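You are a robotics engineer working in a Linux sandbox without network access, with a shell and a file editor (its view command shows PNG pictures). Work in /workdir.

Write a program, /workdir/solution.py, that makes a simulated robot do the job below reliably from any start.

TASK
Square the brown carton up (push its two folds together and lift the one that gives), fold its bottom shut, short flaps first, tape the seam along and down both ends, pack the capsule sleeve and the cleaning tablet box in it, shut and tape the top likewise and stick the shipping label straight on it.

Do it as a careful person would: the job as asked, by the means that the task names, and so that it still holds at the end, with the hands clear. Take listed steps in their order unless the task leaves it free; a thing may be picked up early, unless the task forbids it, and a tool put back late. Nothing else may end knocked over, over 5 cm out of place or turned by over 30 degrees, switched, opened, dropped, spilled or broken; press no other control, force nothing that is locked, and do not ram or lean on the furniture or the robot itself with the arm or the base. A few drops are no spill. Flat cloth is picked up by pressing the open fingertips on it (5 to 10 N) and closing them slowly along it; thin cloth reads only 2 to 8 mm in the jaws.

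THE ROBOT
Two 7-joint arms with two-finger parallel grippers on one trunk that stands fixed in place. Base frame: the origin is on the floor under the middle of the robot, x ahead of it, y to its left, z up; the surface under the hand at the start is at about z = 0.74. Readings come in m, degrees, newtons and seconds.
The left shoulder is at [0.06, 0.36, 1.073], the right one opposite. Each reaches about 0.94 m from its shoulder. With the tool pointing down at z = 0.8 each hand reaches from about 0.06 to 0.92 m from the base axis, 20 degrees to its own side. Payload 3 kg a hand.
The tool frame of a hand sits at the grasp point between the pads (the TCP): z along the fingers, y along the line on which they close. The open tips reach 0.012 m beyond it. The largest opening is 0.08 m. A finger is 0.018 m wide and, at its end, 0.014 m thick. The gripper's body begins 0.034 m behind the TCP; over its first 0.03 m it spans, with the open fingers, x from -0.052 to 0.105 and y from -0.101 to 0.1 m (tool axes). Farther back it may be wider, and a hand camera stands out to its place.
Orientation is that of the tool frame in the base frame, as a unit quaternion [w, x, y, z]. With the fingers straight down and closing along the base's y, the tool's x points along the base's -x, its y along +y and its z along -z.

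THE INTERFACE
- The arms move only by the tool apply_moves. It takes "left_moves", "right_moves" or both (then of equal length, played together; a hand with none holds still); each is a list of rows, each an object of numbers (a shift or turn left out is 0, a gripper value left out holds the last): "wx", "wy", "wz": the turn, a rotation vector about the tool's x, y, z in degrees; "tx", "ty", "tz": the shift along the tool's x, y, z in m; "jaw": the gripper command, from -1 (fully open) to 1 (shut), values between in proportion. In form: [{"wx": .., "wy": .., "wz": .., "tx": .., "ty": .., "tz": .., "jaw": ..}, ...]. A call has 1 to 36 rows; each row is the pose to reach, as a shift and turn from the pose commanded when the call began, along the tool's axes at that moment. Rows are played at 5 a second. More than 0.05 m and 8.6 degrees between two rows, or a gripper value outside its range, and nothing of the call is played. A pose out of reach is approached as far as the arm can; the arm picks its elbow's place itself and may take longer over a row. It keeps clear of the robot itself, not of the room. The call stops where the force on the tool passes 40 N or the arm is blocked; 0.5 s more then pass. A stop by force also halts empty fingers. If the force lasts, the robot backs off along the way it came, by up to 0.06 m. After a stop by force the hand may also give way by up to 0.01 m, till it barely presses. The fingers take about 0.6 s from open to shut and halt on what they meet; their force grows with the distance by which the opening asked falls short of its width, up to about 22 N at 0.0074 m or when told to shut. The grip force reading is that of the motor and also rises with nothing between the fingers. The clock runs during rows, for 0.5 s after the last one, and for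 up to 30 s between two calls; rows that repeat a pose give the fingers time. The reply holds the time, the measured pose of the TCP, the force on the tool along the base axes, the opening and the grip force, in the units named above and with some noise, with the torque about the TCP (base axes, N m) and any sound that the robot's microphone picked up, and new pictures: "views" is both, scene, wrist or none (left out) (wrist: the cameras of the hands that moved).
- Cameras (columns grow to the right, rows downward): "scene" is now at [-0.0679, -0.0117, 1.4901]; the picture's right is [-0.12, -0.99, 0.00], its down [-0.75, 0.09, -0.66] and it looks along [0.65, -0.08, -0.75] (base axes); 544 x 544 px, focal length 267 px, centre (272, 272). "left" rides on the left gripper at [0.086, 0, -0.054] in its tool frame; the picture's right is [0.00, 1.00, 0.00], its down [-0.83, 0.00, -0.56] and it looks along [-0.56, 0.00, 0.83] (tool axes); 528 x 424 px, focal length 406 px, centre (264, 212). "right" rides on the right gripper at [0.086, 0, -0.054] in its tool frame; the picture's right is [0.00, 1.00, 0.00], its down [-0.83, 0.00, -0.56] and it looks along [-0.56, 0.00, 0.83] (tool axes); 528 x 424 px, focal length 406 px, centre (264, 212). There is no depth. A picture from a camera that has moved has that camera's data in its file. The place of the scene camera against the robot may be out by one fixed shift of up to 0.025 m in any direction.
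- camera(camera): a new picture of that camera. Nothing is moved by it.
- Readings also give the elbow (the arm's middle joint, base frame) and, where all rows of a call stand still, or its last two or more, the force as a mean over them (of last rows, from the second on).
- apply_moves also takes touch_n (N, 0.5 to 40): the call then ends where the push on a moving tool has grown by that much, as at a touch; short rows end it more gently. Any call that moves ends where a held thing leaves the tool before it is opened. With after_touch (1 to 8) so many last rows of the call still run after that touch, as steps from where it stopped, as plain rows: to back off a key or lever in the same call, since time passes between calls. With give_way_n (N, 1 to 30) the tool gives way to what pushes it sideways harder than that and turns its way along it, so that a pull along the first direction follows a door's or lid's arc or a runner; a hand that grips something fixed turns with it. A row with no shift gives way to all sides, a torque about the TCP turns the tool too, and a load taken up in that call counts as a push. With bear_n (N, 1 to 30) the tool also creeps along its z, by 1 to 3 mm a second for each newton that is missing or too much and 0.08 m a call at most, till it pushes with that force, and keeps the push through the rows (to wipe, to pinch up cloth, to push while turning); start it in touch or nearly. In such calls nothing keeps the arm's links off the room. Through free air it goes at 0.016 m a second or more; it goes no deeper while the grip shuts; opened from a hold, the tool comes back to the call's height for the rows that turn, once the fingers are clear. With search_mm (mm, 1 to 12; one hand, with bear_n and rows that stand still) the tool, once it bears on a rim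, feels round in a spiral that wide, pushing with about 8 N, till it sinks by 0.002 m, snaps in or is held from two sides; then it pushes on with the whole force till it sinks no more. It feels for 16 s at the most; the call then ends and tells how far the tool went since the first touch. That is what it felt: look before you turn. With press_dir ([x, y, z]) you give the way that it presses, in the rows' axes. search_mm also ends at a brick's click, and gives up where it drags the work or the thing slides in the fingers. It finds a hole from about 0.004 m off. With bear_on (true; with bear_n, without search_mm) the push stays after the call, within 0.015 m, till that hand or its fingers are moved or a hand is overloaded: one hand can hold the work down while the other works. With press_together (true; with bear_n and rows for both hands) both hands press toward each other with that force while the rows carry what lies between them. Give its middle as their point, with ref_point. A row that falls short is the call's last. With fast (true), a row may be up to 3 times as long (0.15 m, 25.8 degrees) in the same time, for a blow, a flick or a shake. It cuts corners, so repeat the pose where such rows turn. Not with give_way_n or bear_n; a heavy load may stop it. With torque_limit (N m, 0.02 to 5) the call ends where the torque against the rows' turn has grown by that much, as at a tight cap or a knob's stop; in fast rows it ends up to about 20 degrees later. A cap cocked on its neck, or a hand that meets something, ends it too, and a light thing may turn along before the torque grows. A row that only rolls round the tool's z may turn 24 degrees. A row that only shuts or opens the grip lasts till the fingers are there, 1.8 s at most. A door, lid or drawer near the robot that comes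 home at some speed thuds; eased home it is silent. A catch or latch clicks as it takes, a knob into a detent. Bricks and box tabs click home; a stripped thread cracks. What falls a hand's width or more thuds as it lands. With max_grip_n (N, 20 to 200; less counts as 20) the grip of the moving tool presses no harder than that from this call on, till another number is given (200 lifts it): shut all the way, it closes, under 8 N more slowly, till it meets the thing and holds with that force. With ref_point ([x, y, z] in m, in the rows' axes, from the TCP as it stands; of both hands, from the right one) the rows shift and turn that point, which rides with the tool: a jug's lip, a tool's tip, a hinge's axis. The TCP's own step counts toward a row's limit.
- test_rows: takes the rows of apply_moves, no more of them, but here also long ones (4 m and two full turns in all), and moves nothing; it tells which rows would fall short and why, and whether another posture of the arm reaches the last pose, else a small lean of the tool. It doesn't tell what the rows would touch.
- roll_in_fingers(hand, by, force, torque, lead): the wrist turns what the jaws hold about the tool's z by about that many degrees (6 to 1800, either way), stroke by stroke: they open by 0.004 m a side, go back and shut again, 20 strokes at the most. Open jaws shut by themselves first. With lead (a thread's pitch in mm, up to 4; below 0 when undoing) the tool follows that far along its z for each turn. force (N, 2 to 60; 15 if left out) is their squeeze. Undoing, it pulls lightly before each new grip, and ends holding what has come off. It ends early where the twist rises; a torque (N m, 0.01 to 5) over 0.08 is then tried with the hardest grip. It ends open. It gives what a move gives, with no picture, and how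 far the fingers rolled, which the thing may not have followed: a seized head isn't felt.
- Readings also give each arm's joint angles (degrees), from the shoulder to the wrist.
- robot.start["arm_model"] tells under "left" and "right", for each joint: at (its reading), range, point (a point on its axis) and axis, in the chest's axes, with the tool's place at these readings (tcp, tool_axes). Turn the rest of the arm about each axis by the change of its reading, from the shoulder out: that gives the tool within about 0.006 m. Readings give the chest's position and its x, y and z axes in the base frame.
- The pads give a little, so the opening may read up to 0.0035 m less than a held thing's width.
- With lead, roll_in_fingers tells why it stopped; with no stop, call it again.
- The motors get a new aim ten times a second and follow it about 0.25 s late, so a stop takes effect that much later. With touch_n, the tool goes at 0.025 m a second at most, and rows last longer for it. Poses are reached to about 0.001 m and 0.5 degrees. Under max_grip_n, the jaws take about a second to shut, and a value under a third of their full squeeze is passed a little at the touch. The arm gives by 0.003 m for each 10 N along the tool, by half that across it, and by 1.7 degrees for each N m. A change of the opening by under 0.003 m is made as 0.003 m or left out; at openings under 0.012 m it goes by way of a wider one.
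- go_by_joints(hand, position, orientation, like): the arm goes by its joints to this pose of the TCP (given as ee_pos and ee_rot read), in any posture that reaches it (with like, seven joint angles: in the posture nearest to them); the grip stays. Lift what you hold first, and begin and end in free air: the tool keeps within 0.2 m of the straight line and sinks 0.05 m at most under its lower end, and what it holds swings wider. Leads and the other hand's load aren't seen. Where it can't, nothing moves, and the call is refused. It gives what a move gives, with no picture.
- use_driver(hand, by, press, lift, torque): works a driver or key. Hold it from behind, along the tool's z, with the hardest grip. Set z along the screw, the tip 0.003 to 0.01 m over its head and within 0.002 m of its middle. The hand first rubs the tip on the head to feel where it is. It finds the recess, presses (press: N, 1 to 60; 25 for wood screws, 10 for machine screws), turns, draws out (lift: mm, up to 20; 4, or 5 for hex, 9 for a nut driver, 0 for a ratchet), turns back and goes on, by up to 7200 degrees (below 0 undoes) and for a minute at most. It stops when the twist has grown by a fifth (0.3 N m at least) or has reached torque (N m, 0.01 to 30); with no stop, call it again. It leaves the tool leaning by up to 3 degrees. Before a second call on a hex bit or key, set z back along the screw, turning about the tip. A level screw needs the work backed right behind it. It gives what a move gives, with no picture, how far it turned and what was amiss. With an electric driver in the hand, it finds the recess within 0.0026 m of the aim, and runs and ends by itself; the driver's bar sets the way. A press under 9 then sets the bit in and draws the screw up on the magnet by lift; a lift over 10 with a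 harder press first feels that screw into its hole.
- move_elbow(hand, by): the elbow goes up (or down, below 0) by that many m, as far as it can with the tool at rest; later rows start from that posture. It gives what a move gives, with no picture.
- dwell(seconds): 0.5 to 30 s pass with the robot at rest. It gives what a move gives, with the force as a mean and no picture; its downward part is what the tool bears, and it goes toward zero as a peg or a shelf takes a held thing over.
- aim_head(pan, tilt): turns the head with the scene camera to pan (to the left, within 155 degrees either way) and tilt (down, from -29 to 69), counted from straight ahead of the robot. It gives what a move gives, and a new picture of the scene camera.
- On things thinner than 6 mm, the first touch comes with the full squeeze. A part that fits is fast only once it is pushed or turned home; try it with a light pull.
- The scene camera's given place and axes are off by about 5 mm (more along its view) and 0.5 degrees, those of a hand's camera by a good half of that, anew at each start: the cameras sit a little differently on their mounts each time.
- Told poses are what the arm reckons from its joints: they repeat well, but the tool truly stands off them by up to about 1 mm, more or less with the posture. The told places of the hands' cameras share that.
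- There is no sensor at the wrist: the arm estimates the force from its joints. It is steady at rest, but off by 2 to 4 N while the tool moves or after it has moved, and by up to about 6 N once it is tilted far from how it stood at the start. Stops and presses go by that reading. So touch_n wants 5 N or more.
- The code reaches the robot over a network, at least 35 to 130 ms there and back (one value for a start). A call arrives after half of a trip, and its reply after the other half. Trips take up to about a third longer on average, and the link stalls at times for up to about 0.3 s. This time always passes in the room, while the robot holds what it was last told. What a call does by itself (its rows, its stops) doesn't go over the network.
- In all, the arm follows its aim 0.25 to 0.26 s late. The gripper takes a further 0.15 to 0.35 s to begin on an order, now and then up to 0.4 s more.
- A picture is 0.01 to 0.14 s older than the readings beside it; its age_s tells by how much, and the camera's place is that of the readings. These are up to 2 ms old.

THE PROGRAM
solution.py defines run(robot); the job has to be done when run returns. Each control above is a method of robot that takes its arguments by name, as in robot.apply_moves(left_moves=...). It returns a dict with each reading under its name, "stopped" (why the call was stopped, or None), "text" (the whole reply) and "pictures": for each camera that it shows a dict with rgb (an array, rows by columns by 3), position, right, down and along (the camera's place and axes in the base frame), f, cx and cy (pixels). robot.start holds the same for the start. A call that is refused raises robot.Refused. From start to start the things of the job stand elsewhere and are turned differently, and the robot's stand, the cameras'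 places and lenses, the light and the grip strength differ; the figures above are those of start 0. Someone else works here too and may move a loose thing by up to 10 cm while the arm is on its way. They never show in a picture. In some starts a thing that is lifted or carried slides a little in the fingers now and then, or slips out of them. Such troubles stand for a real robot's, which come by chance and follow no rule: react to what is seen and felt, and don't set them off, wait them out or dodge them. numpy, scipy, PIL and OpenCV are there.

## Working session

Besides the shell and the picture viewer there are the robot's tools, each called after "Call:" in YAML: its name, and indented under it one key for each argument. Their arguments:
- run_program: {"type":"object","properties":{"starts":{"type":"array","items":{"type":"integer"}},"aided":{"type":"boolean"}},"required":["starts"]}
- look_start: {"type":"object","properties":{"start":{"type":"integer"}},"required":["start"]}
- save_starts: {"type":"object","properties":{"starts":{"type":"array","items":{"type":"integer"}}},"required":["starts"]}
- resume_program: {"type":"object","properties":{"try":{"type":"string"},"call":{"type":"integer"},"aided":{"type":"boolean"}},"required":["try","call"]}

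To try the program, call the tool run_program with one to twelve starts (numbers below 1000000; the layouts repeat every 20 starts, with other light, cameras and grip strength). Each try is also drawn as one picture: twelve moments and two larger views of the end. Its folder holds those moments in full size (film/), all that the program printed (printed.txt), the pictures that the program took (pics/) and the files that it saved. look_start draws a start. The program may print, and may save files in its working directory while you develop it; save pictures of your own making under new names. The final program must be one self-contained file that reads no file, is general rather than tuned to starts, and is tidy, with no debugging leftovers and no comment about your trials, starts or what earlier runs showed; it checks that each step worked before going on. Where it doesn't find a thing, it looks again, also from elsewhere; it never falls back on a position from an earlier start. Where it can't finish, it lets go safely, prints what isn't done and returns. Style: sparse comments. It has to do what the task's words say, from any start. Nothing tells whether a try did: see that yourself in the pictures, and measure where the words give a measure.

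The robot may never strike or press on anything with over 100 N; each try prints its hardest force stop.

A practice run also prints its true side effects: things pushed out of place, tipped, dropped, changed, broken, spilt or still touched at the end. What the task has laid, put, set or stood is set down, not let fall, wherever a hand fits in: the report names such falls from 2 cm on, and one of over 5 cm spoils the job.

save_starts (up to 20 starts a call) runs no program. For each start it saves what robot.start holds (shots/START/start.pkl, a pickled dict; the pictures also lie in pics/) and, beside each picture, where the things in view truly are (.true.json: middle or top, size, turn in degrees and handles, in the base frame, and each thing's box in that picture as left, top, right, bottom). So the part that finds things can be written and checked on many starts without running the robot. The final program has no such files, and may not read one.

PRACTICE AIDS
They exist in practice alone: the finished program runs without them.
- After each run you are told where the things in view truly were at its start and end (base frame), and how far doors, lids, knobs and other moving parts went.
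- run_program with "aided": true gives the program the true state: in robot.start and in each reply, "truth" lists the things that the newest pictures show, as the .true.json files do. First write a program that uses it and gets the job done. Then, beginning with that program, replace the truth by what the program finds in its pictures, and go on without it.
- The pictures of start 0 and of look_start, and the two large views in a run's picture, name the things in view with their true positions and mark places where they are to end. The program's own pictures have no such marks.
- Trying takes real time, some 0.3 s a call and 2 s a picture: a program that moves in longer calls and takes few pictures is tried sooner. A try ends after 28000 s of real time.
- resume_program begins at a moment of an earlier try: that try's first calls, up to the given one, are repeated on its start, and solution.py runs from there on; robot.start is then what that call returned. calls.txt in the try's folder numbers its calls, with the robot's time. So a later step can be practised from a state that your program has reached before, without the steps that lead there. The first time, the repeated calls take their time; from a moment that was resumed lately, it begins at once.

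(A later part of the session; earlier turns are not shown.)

View /tmp/m.png

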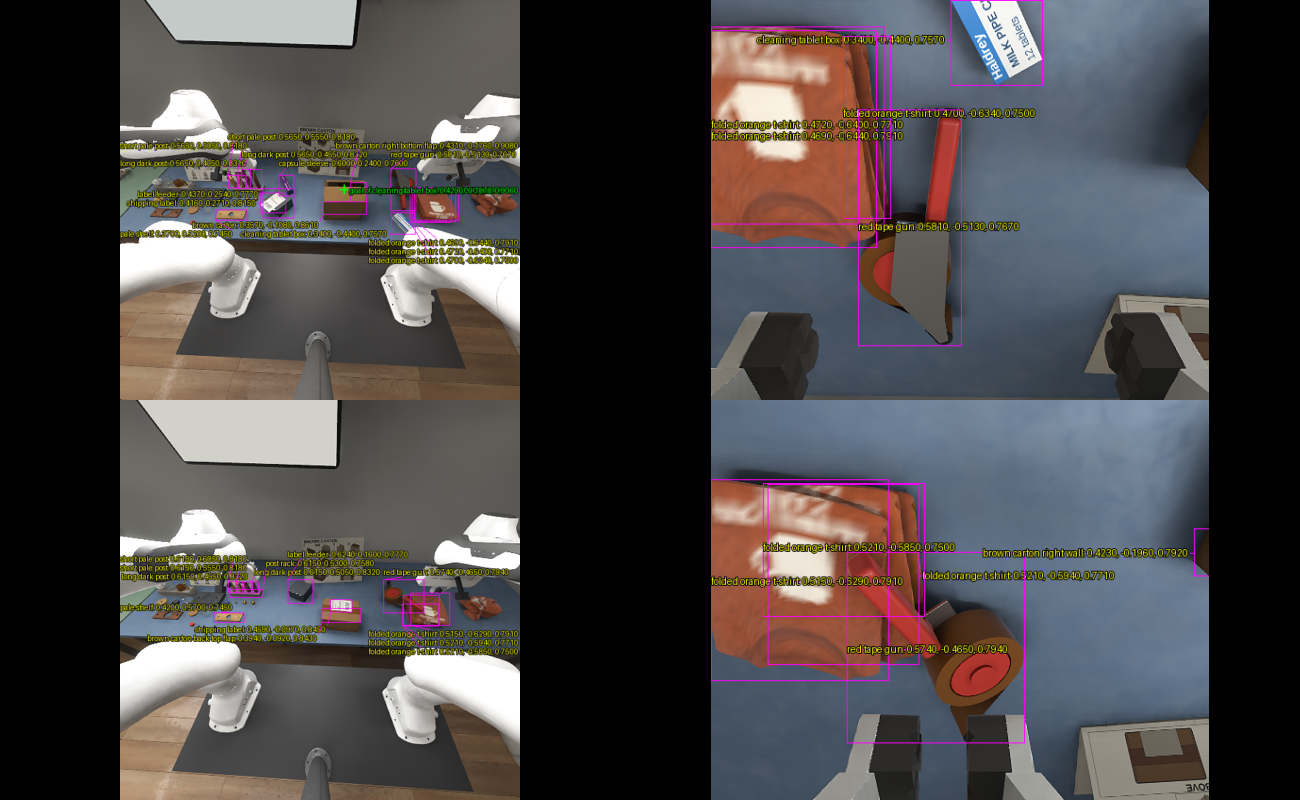

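```bash
cd /workdir && ls && wc -l src/* && cmp solution.py final_v6.py
```

```text
__pycache__
b.sh
dev
final_v2.py
final_v3.py
final_v4.py
final_v5.py
final_v6.py
log.txt
mk.sh
mkdev.py
mkfinal.py
pics
runs
shots
solution.py
src
src_ctx10a
src_ctx11a
src_ctx12a
src_ctx13a
src_ctx14a
src_ctx15a
src_ctx16a
src_ctx17a
src_ctx18a
src_ctx9a
start0
x.sh
   96 src/a_base.py
  212 src/b_motion.py
  309 src/c_vision.py
  175 src/d_poses.py
  329 src/e_plan.py
  645 src/f_job.py
   10 src/g_run.py
  173 src/z_dev.py
 1949 total
```

```bash
cd /workdir && cat src/e_plan.py
```

```text
HAND_POINTS = np.vstack([block((-0.022, 0.022), np.linspace(-0.1, 0.1, 7), (-0.036, -0.07, -0.11)),
                         block((0.05, 0.08, 0.108), (-0.013, 0.013), (-0.05, -0.082)),
                         block([-0.052], (-0.016, 0.016), (-0.043, -0.08)), disc(0, 0, 0.05, (-0.15, -0.22))[::3]])
CARRY = 0.12
CORNER, CELL, CELLS = V(0.15, -0.75, TABLE), 0.01, (80, 140, 32)
GRID = CORNER + CELL * np.moveaxis(np.indices(CELLS), 0, -1)
BODIES = {GUN: gun_body(), LABEL: feeder_shape(), CARTON: flat_shape(), **{name: goods_shape(name) for name in SIZE}}


def hand_points(poses, gap=0.0):
    points = np.vstack([HAND_POINTS, block((-0.009, 0.009), (-gap / 2 - 0.014, gap / 2 + 0.014), (0.012, -0.015))])
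    return np.vstack([p + points @ r.T for p, r in poses])


def filled(corners, step=0.04):
    low, high = corners.min(0), corners.max(0)
    return block(*(np.linspace(a, b, int((b - a) / step) + 2) for a, b in zip(low, high)))


def solid(parts, place):
    taken = np.zeros(CELLS, bool)
    for part in parts:
        outline, foot = np.int32(16 * (placed(part, place) - CORNER)[:, 1::-1] / CELL), np.zeros(CELLS[:2], np.uint8)
        cv2.fillConvexPoly(foot, cv2.convexHull(outline), 1, shift=4)
        taken |= (foot[..., None] > 0) & (GRID[..., 2] < part[:, 2].max() + CELL / 2)
    return taken


def traced(points):
    taken, cells = np.zeros(CELLS, bool), np.int32(np.round((points - CORNER) / CELL))
    taken[tuple(cells[np.all((cells >= 0) & (cells < CELLS), axis=1)].T)] = True
    return taken


class Room:
    """Tells how far points keep from the cells that are taken."""

    def __init__(self, *taken):
        taken = np.any(taken, axis=0)
        self.distance = CELL * (ndimage.distance_transform_edt(~taken) - ndimage.distance_transform_edt(taken))

    def clearance(self, points):
        return ndimage.map_coordinates(self.distance, ((points - CORNER) / CELL).T, order=1, mode="nearest").min()


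def clutter(views, places):
    """The cells taken by things that are not part of the job. These are taken to rise backward from their foot."""
    ground, bare, covered = GRID[:, :, 0], np.zeros(CELLS[:2], bool), np.zeros(CELLS[:2], bool)
    for view in views:
        known = np.any([view.draw(BODIES[name], place) for name, place in places.items()], axis=0)
        in_sight = (cv2.dilate(np.uint8(known), np.ones((15, 15))) == 0) & view.over_table
        bare |= view.sample(view.table * view.over_table, ground) > 0.5
        covered |= view.sample(in_sight, ground) > 0.99
    covered = ndimage.binary_closing(ndimage.binary_opening(covered & ~bare, np.ones((2, 2))), np.ones((1, 19))) & ~bare
    height = np.zeros(CELLS[:2])
    for i in range(1, CELLS[0]):
        height[i] = covered[i] * np.clip(height[i - 1] + 1.9 * CELL, 0.025, 0.27)
    return covered[..., None] & (GRID[..., 2] - TABLE <= height[..., None])


def lying_place(bench):
    return V(bench[0] + 0.025, bench[1], 0)


def flip_sweep(flip):
    """The points that the hands and the carton take up in a quarter turn, for several shares of it."""
    before, after = flip[:2]
    body = filled(block((-0.121, 0.121), (-HALF[1], HALF[1]), (-0.07, 0.07)), 0.07)
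    if before != LYING:
        body = body[body[:, 0] > -0.07] @ rot(Y, 90).T
    elif after == UPRIGHT:
        body = body[body[:, 0] < 0.07]
    sweep = {}
    for k in (0, 0.3, 0.7, 1):
        poses = [flip_pose(h, flip, k, 0.01 * (0 < k < 1), out) for h in HANDS for out in ([0] if 0 < k < 1 else (0, 0.022))]
        height = TABLE + (before - TABLE) * np.cos(k * np.pi / 2) + (after - TABLE) * np.sin(k * np.pi / 2)
        sweep[k] = np.vstack([hand_points(poses), body @ rot(Y, 90 * k).T + height * Z])
    return sweep


GUN_POINTS = np.vstack([filled(part, 0.03) for part in BODIES[GUN][::2]] + [BODIES[GUN][1]])
FLAT_POINTS = filled(block((-0.121, 0.121), (-0.17, 0.17), [TABLE + 0.005]))
SQUARING_SWEEP = np.vstack([hand_points([square_pose(h, a, -0.012 * (a < 5)) for a in (2, 20, 45, 70, 105)], 0.046 * (h == R)) for h in HANDS])
FLIP_SWEEPS = [flip_sweep(flip) for flip in FLIPS]
BENCH_SWEEPS = [
    FLIP_SWEEPS[0][1],
    hand_points([short_pose(UPRIGHT, h, a, 0.015 * (a == 0)) for h in HANDS for a in (0, 60, 100, 139)], 0.08),
    hand_points([long_pose(UPRIGHT, h, a) for h in HANDS for a in (-80, -10, 30, 92)], 0.06),
    hand_points([spread_pose(UPRIGHT, h, a) for h in HANDS for a in (60, 115)], 0.06),
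    hand_points([hold_pose(UPRIGHT, y, 0) for y in (-0.053, 0.04)] + [gun_pose(UPRIGHT, 0.138, -0.045)]),
    filled(block((-0.03, 0.03), (0.1, 0.18), (UPRIGHT - 0.01, UPRIGHT + 0.05)))]
OPEN_CARTON = [block((-0.14, 0.14), (-HALF[1], HALF[1]), (TABLE, UPRIGHT + 0.09)),
               block((-HALF[0], HALF[0]), (-0.11, 0.11), (TABLE, UPRIGHT + 0.12))]


def turning_sweeps(number, start, end):
    return [placed(points, part_way(start, end, k)) for k, points in FLIP_SWEEPS[number].items()]


def bench_sweeps(bench):
    lying = lying_place(bench)
    return [*(placed(points, bench) for points in BENCH_SWEEPS), *turning_sweeps(1, bench, lying), *turning_sweeps(2, lying, bench)]


def opening_sweeps(start, flat, bench):
    slide = [placed(FLAT_POINTS, part_way(start, flat, k)) for k in (0.5, 0.75, 1)] * bool(np.any(start != flat))
    return [placed(SQUARING_SWEEP, flat), *turning_sweeps(0, flat, bench)[:-1], *slide]


def lack(room, points, wanted=0.025):
    return max(0.0, wanted - room.clearance(points))


def crowding(room, sweeps):
    return 40 * sum(lack(room, points) ** 2 for points in sweeps)


def stretch(carton):
    """How far the carton stands beyond the line up to which the right arm gets behind its left end with ease."""
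    return max(0, carton[0] - 0.43 + 0.7 * (carton[1] + 0.085))


def choose_bench(fixed, goods, edge):
    """Where the carton stands to be shut."""
    def cost(bench):
        x, y, yaw = bench
        sweeps = bench_sweeps(bench)
        return (crowding(fixed, sweeps) + 0.1 * lack(goods, np.vstack(sweeps)) + 0.6 * stretch(bench) + 0.3 * max(0, 0.43 - x)
                + max(0, edge + 0.095 - x) + 0.0004 * abs(yaw + 2) + 0.02 * abs(y + 0.1))

    benches = block(np.arange(0.42, 0.47, 0.005), np.arange(-0.17, -0.045, 0.01), (-8, -5, -2, 1, 4))
    return min((bench for bench in benches if stretch(bench) < 0.02), key=cost)


def choose_flat(fixed, goods, edge, start, bench):
    """Where the flat carton is squared up: where it lies, if there is room and the elbows allow it."""
    def cost(flat):
        x, y, yaw = flat
        sweeps = opening_sweeps(start, flat, bench)
        folded = max(0, 0.405 + 0.0045 * abs(yaw - 2 + 40 * min(0, y)) - x)
        overhang = max(0, edge + 0.085 + 0.0017 * abs(yaw) - x)
        moved = 0.003 * np.any(flat != start) + 0.02 * np.linalg.norm((flat - start) * (1, 1, 0.002))
        return (crowding(fixed, sweeps) + 0.1 * lack(goods, np.vstack(sweeps), 0.015) + 2 * folded + 2 * overhang
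                + 0.3 * max(0, y - 0.04) + 0.01 * max(0, abs(yaw) - 20) + max(0, x - 0.51) + moved)

    rough = sorted([start, *block(np.arange(0.4, 0.505, 0.015), np.arange(-0.18, 0.07, 0.015), range(-15, 21, 5))], key=cost)
    return max((climb(lambda flat: -cost(flat), flat, (0.007, 0.007, 2), 2) for flat in rough[:8]), key=lambda result: result[1])[0]


def grasp_points(name, lean=28, roll=0):
    pose = grasp_pose(name, lean, roll)
    return hand_points([pose, shifted(pose, 0.05 * Z)], SIZE[name][1] + 0.022)


Way = collections.namedtuple("Way", "cramped hand end lean roll onward goal")


def grasps(name, place, room, leans=(28,)):
    """The ways to take a thing, the roomiest first. `end` is its place as seen from the end that is held."""
    ways = []
    for h, end, lean, roll in itertools.product(HANDS, (place, place + V(0, 0, 180)), leans, (0, 14, -14)):
        cramped = 2 * lack(room, placed(grasp_points(name, lean, roll), end), 0.02) + 0.02 * max(0, SIDE[h] * (MIDDLE - end[1]))
        ways.append(Way(cramped + 0.0005 * abs(roll) + 0.00005 * abs(lean), h, end, lean, roll, [], None))
    return sorted(ways, key=lambda way: way.cramped)


def bearing(h, place):
    """How far a thing is from a shoulder, and by how much it is turned from pointing at it."""
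    dx, dy = 0.06 - place[0], 0.36 * SIDE[h] - place[1]
    return np.hypot(dx, dy), wrap(place[2] - np.degrees(np.arctan2(dy, dx)))


def carried(h, a, b, k):
    """The place of a thing on its way from a to b, turning the way round that the wrist can go."""
    place = part_way(a, b, k)
    place[2] += part_way(bearing(h, a)[1], bearing(h, b)[1], k) - bearing(h, place)[1]
    return place


def packings(name, start, room, carton):
    for way in grasps(name, start, room):
        goals = {heading: carton + V(0, 0, 90 * heading) for heading in (-1, 1)}
        for heading, goal in sorted(goals.items(), key=lambda item: abs(bearing(way.hand, item[1])[1])):
            over = [levelled(on(carried(way.hand, way.end, goal, k), grasp_pose(name))) for k in (0, 0.5)]
            inside = [on(carton, pack_pose(1 if name == SLEEVE else -1, heading, z)) for z in (1.03, 0.87, 0.817)]
            yield way._replace(onward=over + inside)


def parkings(name, start, now, later, swept, edge):
    """Ways to set a thing down clear of the carton's path, where it can be taken again."""
    body, hand, upright = filled(BODIES[name][0], 0.03), grasp_points(name), grasp_points(name, 0)
    ways, takes = [], grasps(name, start, now, (0, 14, -14, 28))
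    for h in HANDS:
        spots = []
        for place in block(np.arange(0.28, 0.72, 0.02), MIDDLE + SIDE[h] * np.arange(-0.1, 0.51, 0.02), range(-180, 180, 30)):
            (reach, turn), points = bearing(h, place), placed(body, place)
            to_wrist = reach + 0.17 * np.cos(np.radians(turn))
            if reach > 0.28 and to_wrist < 0.73 and abs(turn) < 95 and points[:, 0].min() > edge + 0.015 and now.clearance(points) > 0.01:
                cramped = 2 * lack(swept, points, 0.03) + lack(now, points) + lack(later, placed(hand, place), 0.03)
                spots.append((cramped + lack(now, placed(upright, place), 0.02) + 0.03 * max(0, reach - 0.55), place))
        for (cost, place), way in itertools.product(sorted(spots, key=lambda spot: spot[0])[:100], takes):
            if way.hand == h:
                effort = np.linalg.norm(wrap(place - way.end) * (0.005, 0.005, 3e-5))
                ways.append(way._replace(cramped=way.cramped + cost + effort, goal=place))
    for way in sorted(ways, key=lambda way: way.cramped):
        places, load = [carried(way.hand, way.end, way.goal, k) for k in steps(0, 1, 0.125)], np.vstack([grasp_points(name, way.lean), body])
        if min(now.clearance(placed(load + CARRY * Z, place)) for place in places) > 0.015 and now.clearance(placed(load, way.goal)) > 0.008:
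            *over, pose = [on(place, grasp_pose(name, way.lean)) for place in (*places[1::2], way.goal)]
            yield way._replace(onward=[*(shifted(p, CARRY * Z) for p in over), pose, levelled(pose)])


def taking_poses(name, way):
    return on(way.end, grasp_pose(name, way.lean, way.roll)), shifted(on(way.end, grasp_pose(name, way.lean)), CARRY * Z)


def first_in_reach(name, ways, arms):
    tried = collections.Counter()
    for way in ways:
        kind, arm = (way.hand, way.end[2], way.lean, way.roll), arms[way.hand]
        pose, lifted = taking_poses(name, way)
        if not tried[kind] and arm.posture([levelled(pose), pose, lifted])[1] < 4:
            tried[kind] = 99
        tried[kind] += 1
        if tried[kind] < 4 and arm.posture([levelled(pose), pose, lifted, *way.onward])[1] > 4:
            return way


def out_of_bounds(point, edge):
    return max(0, abs(bearing(R, point)[0] - 0.52) - 0.18) + max(0, edge + 0.08 - point[0])


def hanging_route(start, end, over, room, edge):
    """The places through which the gun is carried while it hangs by its tail, at a slant. Also tells whether it has room."""
    body = np.vstack([(GUN_POINTS - GUN_TAIL) @ (rot(Z, over) @ rot(Y, pitch) @ rot(X, over)).T for pitch in (66, 90)]) + HANGING_Z * Z

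    def route(v):
        return np.array([start + (*v[:2], 0), v[2:5], v[5:], end])

    def sweeps(places):
        return [placed(body, place) for a, b in zip(places, places[1:]) for place in np.linspace(a, b, 12)]

    def cost(v):
        places = route(v)
        return (crowding(room, sweeps(places)) + sum(out_of_bounds(place, edge) for place in places) + 0.05 * np.hypot(*v[:2])
                + 0.01 * np.linalg.norm(np.diff(places[:, :2], axis=0), axis=1).sum())

    yaws = itertools.combinations_with_replacement((start[2], end[2]), 2)
    guesses = [(0, 0, 0.6, start[1], first, 0.6, end[1], second) for first, second in yaws]
    places = route(max((climb(lambda v: -cost(v), v, (0.03, 0.03, *(0.03, 0.03, 20) * 2), 2) for v in guesses), key=lambda result: result[1])[0])
    return places, room.clearance(np.vstack(sweeps(places))) > 0


def rightings(lie, place, room, edge, arm):
    """Ways to raise the fallen gun by its tail till it hangs, carry it to its place and lay it down on its plate."""
    yaw, pitch, over = lie[2], lie[4], 180 * (abs(wrap(lie[5])) > 90)
    nose, spin = fallen(GUN_TAIL, lie) - on((0, 0, yaw), tail_pose(pitch, 0))[0], wrap(place[2] - yaw - over)
    rises = {(turn, lean): [shifted(on((0, 0, yaw), tail_pose(part_way(pitch, 90, k), turn, lean * (1 - k))), nose) for k in np.linspace(0, 1, 8)]
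             for turn, lean in ((0, 0), (0, 20), (0, -10), (180, 0), (180, -20), (180, 10))}
    grips = sorted((grip for grip, rise in rises.items() if room.clearance(hand_points(rise[:1])) > 0 and arm.posture(rise)[1] > 0),
                   key=lambda grip: lack(room, hand_points(rises[grip], 0.056)))
    goals = [V(x, *place[1:]) for x in (place[0], 0.44, 0.47) if x >= max(place[0], 0.41)] if grips else []
    for by, goal in itertools.product((spin, spin - np.copysign(360, spin)), goals):
        end = V(*placed(GUN_NOSE, goal)[:2], yaw + over + by)
        route, free = hanging_route(V(*nose[:2], yaw + over), V(*on(end, tail_pose(70, 0))[0][:2], end[2]), over, room, edge)
        for turn, lean in grips * int(free):
            rise = [shifted(pose, k * (V(*route[0, :2], 0.02) - nose)) for k, pose in zip(np.linspace(0, 1, 8), rises[turn, lean])]
            lay = [on(end, tail_pose(a, turn - over, -a / 2)) for a in range(70, -1, -10)]
            carry = [on(spot, (HANGING_Z * Z, down(turn - over))) for a, b in zip(route, route[1:]) for spot in np.linspace(a, b, 4)]
            carry.append(raised(lay[0], HANGING_Z))
            if arm.posture([levelled(rise[0]), *rise, *carry, *lay])[1] > 3:
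                yield rise, carry, lay


def on_its_plate(lie):
    return np.all(abs(wrap(lie[4:])) < (8, 20))


def slidings(lie, goal, room, arms):
    """Hands and strokes that push the gun by its hub to the goal, with room for both."""
    start, end = (V(*fallen(GUN_HUB, (*place, *lie[3:]))[:2], place[2]) for place in (lie[:3], lie[:3] + wrap(goal - lie[:3])))
    body, places = fallen(GUN_POINTS, (0, 0, 0, *lie[3:])) - fallen(GUN_HUB, (0, 0, 0, *lie[3:])) * (1, 1, 0), np.linspace(start, end, 9)
    free = [room.clearance(placed(body, place)) for place in places]
    if min(free) > min(free[0], free[-1], 0.008) - 0.005:
        for lean, h, turn in itertools.product((0, 15, -15), (R, L), (90, -90, 0, 180, 45, -45, 135, -135)):
            poses = [on(start, hub_pose(turn, lean, 0.06)), *(on(place, hub_pose(turn, lean, -0.006)) for place in places)]
            wrist_can = all(0.3 < bearing(h, at - 0.2 * r[:, 2])[0] < 0.8 for at, r in poses)
            if wrist_can and room.clearance(hand_points(poses, 0.07)) > 0.003 and arms[h].posture([levelled(poses[0]), *poses])[1] > 1:
                yield h, poses


def stations(lie, place, room, edge):
    """Ways that the gun might lie after a slide, the most promising first."""
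    hands = [hand_points([tail_pose(0, turn)], 0.056) + GUN_NOSE * (1, 1, 0) for turn in (0, 180)]

    def cost(station):
        hub, tail = fallen(GUN_HUB, station), fallen(GUN_TAIL, station)
        cramped = 3 * lack(room, fallen(GUN_POINTS, station)) + 2 * min(lack(room, placed(hand, station), 0.01) for hand in hands)
        effort = 0.2 * np.linalg.norm(hub - fallen(GUN_HUB, lie)) + 0.0003 * abs(station[2] - lie[2])
        return cramped + effort + out_of_bounds(hub, edge) + out_of_bounds(tail, edge - 0.1) + 0.1 * np.linalg.norm(hub - placed(GUN_HUB, place))

    moves = block(*[np.linspace(-0.24, 0.24, 9)] * 2, range(-120, 121, 40), [0], [0], [0])
    return sorted((lie + move for move in moves if move.any() and room.clearance(fallen(GUN_POINTS, lie + move)) > 0.005), key=cost)


def tippings(lie, room):
    """Strokes that tilt a gun by its roll till it comes off its edge, and their cost: onto its plate is best."""
    up, place = np.sign(wrap(lie[5])), V(*fallen(GUN_HUB, lie)[:2], lie[2])
    for side, camera in itertools.product((-1, 1), (-X, X)):
        at, tool = fallen(GUN_HUB + 0.036 * up * Y, lie), rot(Z, lie[2]) @ rot(Y, lie[4]) @ rot(X, 90 * up) @ frame(-up * Y, camera)
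        pivot, turns = placed(V(0, 0.025 * side, TABLE), place), [rot(axes(place)[1][:, 0], -side * a) for a in (0, 14, 28, 42)]
        poses = [(pivot + turn @ (at - pivot), turn @ tool) for turn in turns]
        above, away = (shifted(pose, -0.06 * pose[1][:, 2]) for pose in poses[::3])
        body = fallen(GUN_POINTS, (-GUN_HUB[0], 0.07 * side, 0, GUN_Z, 0, 180 * (side != up)))
        yield lack(room, placed(body, place)) + 0.008 * (side != up) + 0.001 * camera[0], [above, *poses, away]


def choose_peeling(label, carton, room, arms, blocked):
    """The hand that takes the label, its swing and its pitch."""
    def rating(way):
        h, swing, pitch = way
        peel = peel_poses(h, swing, label, pitch)
        margin = min(arms[h].posture(poses)[1] for poses in ([levelled(peel[0]), *peel], lay_poses(h, swing, carton)))
        by_other_arm = swing == 0 and bearing(OTHER[h], peel[0][0] - 0.25 * peel[0][1][:, 2])[0] < 0.25
        cramped = lack(room, hand_points(peel[1:3] + peel[-3:-2], 0.045), 0.02)
        return min(margin, 15) - 0.1 * swing - 15 * by_other_arm - 1500 * cramped - 50 * (way in blocked)

    return max(((h, *angles) for h in (R, L) for angles in ((0, 45), (25, 58))), key=rating)
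```

```bash
cd /workdir && cat src/f_job.py | sed -n 1,330p
```

```text
SHAPES = {CARTON: flat_shape, GUN: gun_shape, LABEL: label_shape,
          SLEEVE: partial(goods_shape, SLEEVE), TABLETS: partial(goods_shape, TABLETS)}
FLAP_STATES = ((0, 0), (85, 0), (85, 50), (90, 90), (0, -64), (85, -64))
Load = collections.namedtuple("Load", "name least_gap place way_back like", defaults=[None])
Step = collections.namedtuple("Step", "what do check ready", defaults=[lambda: None, None])


class Job:
    def __init__(self, robot):
        self.robot, self.bot = robot, Bot(robot)
        self.lenses = {camera: Lens() for camera in HANDS}
        self.places, self.shapes, self.edge, self.clutter, self.bench = {}, {CARTON: flat_shape()}, 0.0, None, None
        self.held, self.lost, self.blocked, self.doubted = {}, {}, set(), np.zeros(3)
        self.seen, self.strips, self.fresh_strip, self.peeling = None, [], False, None
        self.gun_retreat, self.gun_shift, self.failed_fetches, self.failed_shifts, self.left_undone = [], 0.0, 0, 0, {}

    def picture(self, camera):
        return self.robot.camera(camera=camera)["pictures"][camera]

    def view(self, camera):
        self.seen = View(self.picture(camera), self.lenses[camera], self.edge, self.bot.gap(camera))
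        return self.seen

    def home(self, hands=(R, L), poses=HOME):
        for h in hands:
            if np.linalg.norm(self.bot.aim[h][0] - poses[h][0]) > 0.01:
                self.bot.enter({h: [poses[h]]})

    def alone(self, h, poses, gap):
        other = OTHER[h]
        near = min(np.linalg.norm((at - HOME[other][0])[:2]) for at, _ in poses) < 0.3
        self.home([other], ASIDE if near else HOME)
        self.bot.enter({h: poses}, {h: gap})

    def look(self, target, distance, lean=20):
        h = L if target[1] > (-0.2 if target[0] < 0.55 else -0.03) else R
        h = OTHER[h] if h in self.held else h
        self.alone(h, [view_pose(h, target, distance, lean)], 0.08)
        return self.view(h)

    def search(self, name, shape, views):
        """Looks for a thing in these views and, while it isn't found, at the best guess and all over the table."""
        spots, guessing = [(0.45, -0.05), (0.5, -0.4), (0.5, 0.3), (0.65, -0.1)], False
        while True:
            match, place = max((view.search(name, shape) for view in views), key=lambda result: result[0])
            if match > 0.5:
                return place
            guessing = match > 0.3 and not guessing
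            if not (guessing or spots):
                raise Failed(f"the {name} wasn't found")
            x, y = place[:2] if guessing else spots.pop(0)
            views = [self.look(V(min(x, 0.7), y, TABLE), 0.42)]

    def locate(self, name, shape=None, extras=((),), play=0, near=None):
        """A close look at a thing. Gives its place, then the shape's arguments: one of extras, refined if it has play."""
        shape, place = shape or SHAPES[name], self.places[name] if near is None else near
        for lean in (20, 20, 30, 12):
            corners = placed(np.vstack(shape(*extras[0])), place)
            middle, span = (corners.max(0) + corners.min(0)) / 2, np.ptp(corners, axis=0)
            view = self.look(middle, 0.25 + 0.5 * span[2] + 0.3 * span[1], lean)
            fitted, match = view.fit(name, shape, [(*place, *extra) for extra in extras], (0.016, 0.016, 6, *[play] * len(extras[0])))
            self.note(name, fitted, match)
            if match > 0.65 and np.linalg.norm(fitted[:2] - place[:2]) < 0.04:
                self.places[name], self.shapes[name] = fitted[:3], shape(*fitted[3:])
                return fitted
            place = fitted[:3] if match > 0.65 else self.search(name, partial(shape, *extras[0]), [view])
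        raise Failed(f"the {name} doesn't look as it should")

    def confirm(self, name, h, slack=(0.014, 0.014, 10)):
        """A last look from right beside a thing. A place that was looked at anew after a doubt is trusted."""
        place = self.places[name]
        fitted, match = self.view(h).fit(name, lambda: self.shapes[name], [place], (0.006, 0.006, 3), 4, whole=False)
        self.note("confirm", name[:3], (fitted - place) * (1000, 1000, 1), match)
        if (match < 0.5 or np.any(abs(fitted - place) > slack)) and np.any(abs(self.doubted - place) > slack):
            self.doubted = place
            raise Failed(f"the {name} seems to have been moved")

    def note(self, *a):
        pass

    def see_tube(self, far=0.121):
        if abs(self.locate(CARTON, lambda lean: tube_shape(lean, far), [(0,)], 16)[3]) > 12:
            raise Failed("the carton isn't square")

    def see_flaps(self, z, short, long, goods=()):
        """Checks the standing carton. If it has strayed, it is put back on its spot once folded flaps brace it."""
        find = partial(self.locate, CARTON, partial(box_shape, z), sorted(FLAP_STATES, key=lambda state: state != (short, long)))
        place, angles = np.split(find(), [3])
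        if np.any(np.sign(angles) != np.sign((short, long))):
            raise Failed("the flaps don't stand as they should")
        strayed = np.any(abs(place - self.bench) > (0.016, 0.016, 6)) or stretch(place) > 0.026
        if strayed and (short or z == UPRIGHT) and self.failed_shifts < 2:
            self.shift_carton(z)
            find()
        for name in goods:
            if not self.seen.holds(name, self.places[CARTON]):
                raise Failed(f"the {name} isn't in the carton")

    def see_tape(self, z):
        self.fresh_strip = False
        self.see_flaps(z, 90, 90)
        place = self.places[CARTON]
        self.bot.enter({h: [on(place, end_view(h, z))] for h in HANDS})
        contrast = [self.view(h).tape_contrast(place, SIDE[h], z + HALF[2] - 0.033) for h in HANDS]
        self.note("tails", tuple(contrast))
        if min(contrast) < 0.14:
            if self.strips.count(z) < 3:
                raise Failed("the tape doesn't run down both ends")
            self.left_undone[z] = f"tape down both ends from the {'top' if z == UPRIGHT else 'bottom'}"

    def room(self, *names, extra=()):
        return Room(self.clutter, *extra, *(solid(BODIES[name], self.places[name]) for name in names))

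    def both(self, place, pose, values, retry=True):
        """Both hands follow pose(h, value). If a jolt stops them, they go on once from where they are."""
        paths = {h: [on(place, pose(h, v)) for v in values] for h in HANDS}
        try:
            self.bot.play(paths)
        except Failed:
            if not retry:
                raise
            self.both(place, pose, values[nearest(paths[R], self.bot.aim[R]):], False)

    def survey(self):
        self.bot.enter({h: [LOOKOUT[h]] for h in HANDS}, {h: 0.08 for h in HANDS})
        pictures = {h: [self.picture(h)] for h in HANDS}
        self.bot.move_all({h: [rolled(LOOKOUT[h], -SIDE[h] * a) for a in (15, 30, 45)] for h in HANDS})
        for h in HANDS:
            pictures[h].append(self.picture(h))
            self.lenses[h].calibrate(pictures[h], self.bot.gap(h))
        starts = sum((View(pictures[h][0], self.lenses[h]).table_starts() for h in HANDS), [])
        if len(starts) < 5:
            raise Failed("the table's edge wasn't found")
        self.edge = float(np.percentile(starts, 25))
        views = [View(pictures[h][i], self.lenses[h], self.edge) for i in (0, 1) for h in HANDS]
        self.places = {name: self.search(name, shape, views) for name, shape in SHAPES.items()}
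        self.clutter = clutter(views[:2], self.places)

    def choose_flat(self, *fixed):
        return choose_flat(self.room(GUN, LABEL, *fixed), self.room(*SIZE), self.edge, self.places[CARTON], self.bench)

    def plan_path(self):
        """Chooses the carton's spot. Gives the points that it and the hands pass on the way there, and at work there."""
        self.bench = choose_bench(self.room(GUN, LABEL), self.room(*SIZE), self.edge)
        return opening_sweeps(self.places[CARTON], self.choose_flat(), self.bench) + bench_sweeps(self.bench)

    def make_room(self):
        """Sets things aside if they lie in the carton's path, or could not be taken once it stands."""
        sweeps, gun, room = self.plan_path(), self.places[GUN], self.room(CARTON, *SIZE)
        shifts = [x - gun[0] for x in (0.48, 0.46, 0.44) if x > gun[0] + 0.05 and room.clearance(placed(GUN_POINTS, (x, *gun[1:]))) > 0.012]
        if shifts and not self.gun_shift and crowding(self.room(GUN, LABEL), sweeps) > 0.02:
            self.see_gun()
            self.take_gun(shifts[0])
            self.put_back(R)
            sweeps = self.plan_path()
        passed = np.vstack([*sweeps, placed(hand_points([gun_grasp()], 0.05), self.places[GUN])])
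        for name, others in ((TABLETS, ()), (SLEEVE, (TABLETS,))):
            later = self.room(GUN, LABEL, *others, extra=[solid(OPEN_CARTON, self.bench)])
            now = self.room(*(other for other in self.places if other != name))
            in_the_way = Room(solid(BODIES[name], self.places[name])).clearance(passed) < 0.014
            way = None if in_the_way else first_in_reach(name, packings(name, self.places[name], later, self.bench), self.bot.arms)
            if way is None or way.roll or way.cramped > 0.02:
                way = self.take_goods(name, parkings(name, self.locate(name), now, later, Room(traced(passed)), self.edge))
                self.set_down(way.hand, way.goal, *way.onward[:-1])

    def check_held(self, h):
        name, least_gap, place, *_ = self.held[h]
        if self.bot.gap(h) < least_gap or "left the tool" in str(self.bot.last["stopped"]):
            del self.held[h]
            self.lost[name], self.places[name] = place, V(*self.bot.pose(h)[0][:2], self.places[name][2])
            self.bot.jaws(h, self.bot.gap(h) + 0.01)
            raise Failed(f"the {name} slipped out")

    def set_down(self, h, place, *poses):
        *over, pose = poses
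        self.bot.move(h, *over, shifted(pose, 0.05 * Z), shifted(pose, 0.025 * Z))
        self.check_held(h)
        self.bot.creep(h, pose, touch_n=10)
        self.check_held(h)
        self.bot.jaws(h, self.bot.gap(h) + 0.024)
        self.places[self.held.pop(h).name] = place
        self.bot.move(h, shifted(pose, 0.05 * Z), over[-1])

    def take_goods(self, name, ways):
        way = first_in_reach(name, (way for way in ways if (way.hand, way.lean, way.roll) not in self.blocked), self.bot.arms)
        if way is None:
            raise Failed(f"the {name} is out of reach")
        bot, h, (pose, lifted) = self.bot, way.hand, taking_poses(name, way)
        self.note("take", h, str(way.end.round(2)), way.lean, way.roll, way.cramped, "" if way.goal is None else str(way.goal.round(2)))
        self.alone(h, [shifted(pose, 0.07 * Z), pose, lifted, *way.onward], SIZE[name][1] + 0.022)
        self.confirm(name, h)
        self.blocked.add((h, way.lean, way.roll))
        bot.lower(h, pose)
        self.blocked.clear()
        for opening in V(*SIZE[name][1:]) - 0.0045:
            bot.jaws(h, opening + 0.0032 * bool(way.roll))
            if bot.gap(h) > opening + (0.004 if way.roll else 0.0008):
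                break
        if way.roll:
            bot.move(h, shifted(pose, 0.01 * Z))
            bot.jaws(h, opening)
        self.held[h] = Load(name, opening + 0.0008, way.end, (lifted, pose))
        self.note("grip", bot.gap(h), bot.last[h + "_finger_force"])
        bot.move(h, shifted(pose, 0.02 * Z), lifted)
        self.check_held(h)
        return way

    def slide_carton(self):
        for height in (0.0085, 0.0075, 0.007, 0.0065):
            start = self.locate(CARTON)
            flat = self.choose_flat(*SIZE)
            if np.linalg.norm((flat - start) * (1, 1, 0.003)) < 0.012:
                return
            h = L if start[1] + flat[1] > -0.1 else R
            over, press = (touch(V(0, 0, TABLE + z), down(), -Z, 0.08) for z in (0.03, height))
            self.alone(h, [on(start, over), on(flat, press)], 0.08)
            self.confirm(CARTON, h)
            self.bot.creep(h, on(start, press), touch_n=20)
            self.bot.play({h: path(self.bot.aim[h], [on(flat, press)], 0.008, 2)})
            self.bot.move(h, on(flat, over), raised(on(flat, over), 0.95))
            self.places[CARTON] = flat
        self.locate(CARTON)

    def square(self):
        self.slide_carton()
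        bot, place = self.bot, self.places[CARTON]
        K = axes(place)[1]
        outside = {h: shifted(on(place, square_pose(h, 2)), K @ Y * SIDE[h] * 0.012) for h in HANDS}
        bot.enter({h: [shifted(outside[h], 0.012 * Z), *(on(place, square_pose(h, a)) for a in (45, 90))] for h in (R, L)}, {L: 0.0, R: 0.046})
        self.confirm(CARTON, L, (0.05, 0.015, 6))
        bot.creep(L, shifted(outside[L], 0.003 * Z), step=0.002)
        bot.creep(L, shifted(outside[L], -0.005 * Z), step=0.0005, touch_n=6)
        error = np.clip(bot.pose(L)[0][2] + 0.0015 - outside[L][0][2], -0.002, 0.003) * Z

        def pose(h, a, press=0.003):
            return shifted(square_pose(h, a, push, press), error * (h == L))

        bot.move_all({L: [shifted(outside[L], error)], R: [outside[R]]}, step=0.005)
        push, rest = 0.0, bot.force(R)
        bot.creep(L, on(place, pose(L, 2)))
        for push in steps(-0.003, 0.03, 0.003):
            bot.creep(R, on(place, pose(R, 2)))
            if (rest - bot.force(R)) @ K @ Y > 18:
                break
        else:
            raise Failed("the fingers missed the folds")
        self.note("push", error[2], push, rest - bot.force(R))
        self.both(place, pose, steps(2, 131, 4))
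        bot.dwell(25)
        bot.play({R: [on(place, pose(R, a, 0.001)) for a in steps(131, 94.5, 4)]})
        bot.creep(R, shifted(bot.aim[R], K @ V(0, -0.012, 0.008)), step=0.002)
        bot.move_all({h: [shifted(bot.aim[h], K @ V(0, SIDE[h] * 0.03, 0.1))] for h in HANDS})
        self.places[CARTON] = place + (*K[:2, 1] * 0.01, 0)

    def flip(self, flip):
        start, end = self.places[CARTON], lying_place(self.bench) if flip[1] == LYING else self.bench

        def pose(h, k, lift=0.0, out=-0.002):
            return on(part_way(start, end, k), flip_pose(h, flip, k, lift, out))

        def play(values):
            self.bot.play({h: [pose(h, *v) for v in values] for h in HANDS})

        self.bot.enter({h: [pose(h, 0, 0.08, 0.045), pose(h, 0), pose(h, 0.3, 0.015), pose(h, 0.6, 0.015), pose(h, 1)] for h in (R, L)},
                       {h: 0.0 for h in HANDS})
        self.confirm(CARTON, L)
        self.bot.play({h: path(self.bot.aim[h], [pose(h, 0, 0, 0.0185)], 0.005) for h in HANDS}, touch_n=20)
        if self.bot.last["stopped"]:
            raise Failed("a hand met something beside the carton")
        play([(0, 0, out) for out in (0.0125, 0.0075, 0.0035, 0.0015, 0, -0.002, -0.002)])
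        play([(0, lift) for lift in (0.002, 0.006, 0.011, 0.015)] + [(k * k * (3 - 2 * k), 0.015) for k in steps(0, 1, 1 / 25)]
             + [(1, lift) for lift in (0.011, 0.007, 0.004, 0.002, 0.0005, 0)])
        play([(1, 0, out) for out in (0.0005, 0.0035, 0.0115, 0.0215)] + [(1, up, 0.0215 + up / 4) for up in steps(0, 0.16, 0.04)])
        self.places[CARTON] = V(*end)

    def shift_carton(self, z):
        """Carries it back to its spot. The hands stand steeper if they have to pass over something beside it."""
        low, steep = ((z, z, 0.035 * Z, 0, slant) for slant in (28, 45))
        hands = hand_points([on(self.places[CARTON], flip_pose(h, low, 0, 0, 0.02)) for h in HANDS])
        self.failed_shifts += 1
        self.flip(low if self.room(GUN, LABEL).clearance(hands) > 0.012 and self.failed_shifts == 1 else steep)
        self.failed_shifts = 0

    def bend(self, pose, angles, gap, seconds, away, hover=0.015):
        """Both hands bend two opposite flaps together, so that the carton stays put, and hold them till the creases set."""
        bot, place, (start, limit, back) = self.bot, self.places[CARTON], angles
        bot.enter({h: [on(place, shifted(pose(h, start, hover), 0.03 * Z)), *(on(place, pose(h, a)) for a in (start, 10, 90, limit))]
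                   for h in (R, L)}, {h: gap for h in HANDS})
        self.confirm(CARTON, L)
        bot.move_all({h: [on(place, pose(h, start, hover))] for h in HANDS}, step=0.015)
        self.both(place, lambda h, off: pose(h, start, off), hover * V(0.66, 0.33, 0.13, 0))
        self.both(place, pose, [*steps(start, -10, 4)] * (start < -10) + [*steps(max(start, -10), 40, 2.8), *steps(40, limit, 4.5)])
        bot.dwell(seconds)
        self.both(place, pose, steps(limit, back, 5))
        bot.move_all({h: [shifted(bot.aim[h], axes(place)[1] @ (away * (SIDE[h], SIDE[h], 1)))] for h in HANDS})

    def fold_short_flaps(self, z):
        self.bend(partial(short_pose, z), (0, 152 if z == UPSIDE_DOWN else 139, 65), 0.08, 25, V(0, 0.05, 0.13))

    def fold_long_flaps(self, z):
        self.bend(partial(long_pose, z), (0 if z == UPSIDE_DOWN else -75, 92, 30), 0.06, 20, V(-0.03, 0, 0.1))

    def spread_flaps(self):
        self.bend(partial(spread_pose, UPRIGHT), (0, 115, 45), 0.06, 3, 0.1 * Z, 0.008)

    def gun_way(self, place):
        """The poses down to the gun, and the posture that they need if it lies close to the shoulder."""
        pose = on(place, gun_grasp())
        way = [shifted(pose, V(max(0.04, 0.49 - pose[0][0]), 0, 0.24)), shifted(pose, 0.05 * Z), pose]
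        return way, ELBOW_OUT if self.bot.arms[R].posture(way)[1] < 9 else None

    def take_gun(self, shift=0.0):
        """Picks the gun up. It is to be put down again this far ahead of where it lay."""
        bot, ((high, above, pose), like) = self.bot, self.gun_way(self.places[GUN])
        bot.enter({R: [high, above, pose]}, {R: 0.05}, like)
        bot.move(R, above)
        self.confirm(GUN, R)
        bot.lower(R, pose)
        bot.jaws(R, 0.0)
        self.gun_shift += shift
        place = self.places[GUN] + shift * X
        way, like = self.gun_way(place)
        self.held[R] = Load(GUN, 0.015, place, way[::2], like)
        bot.move(R, above, high)
        self.check_held(R)

    def put_back(self, h):
        *_, place, way_back, like = self.held[h]
        if like:
            self.bot.enter({h: way_back}, like=like)
```

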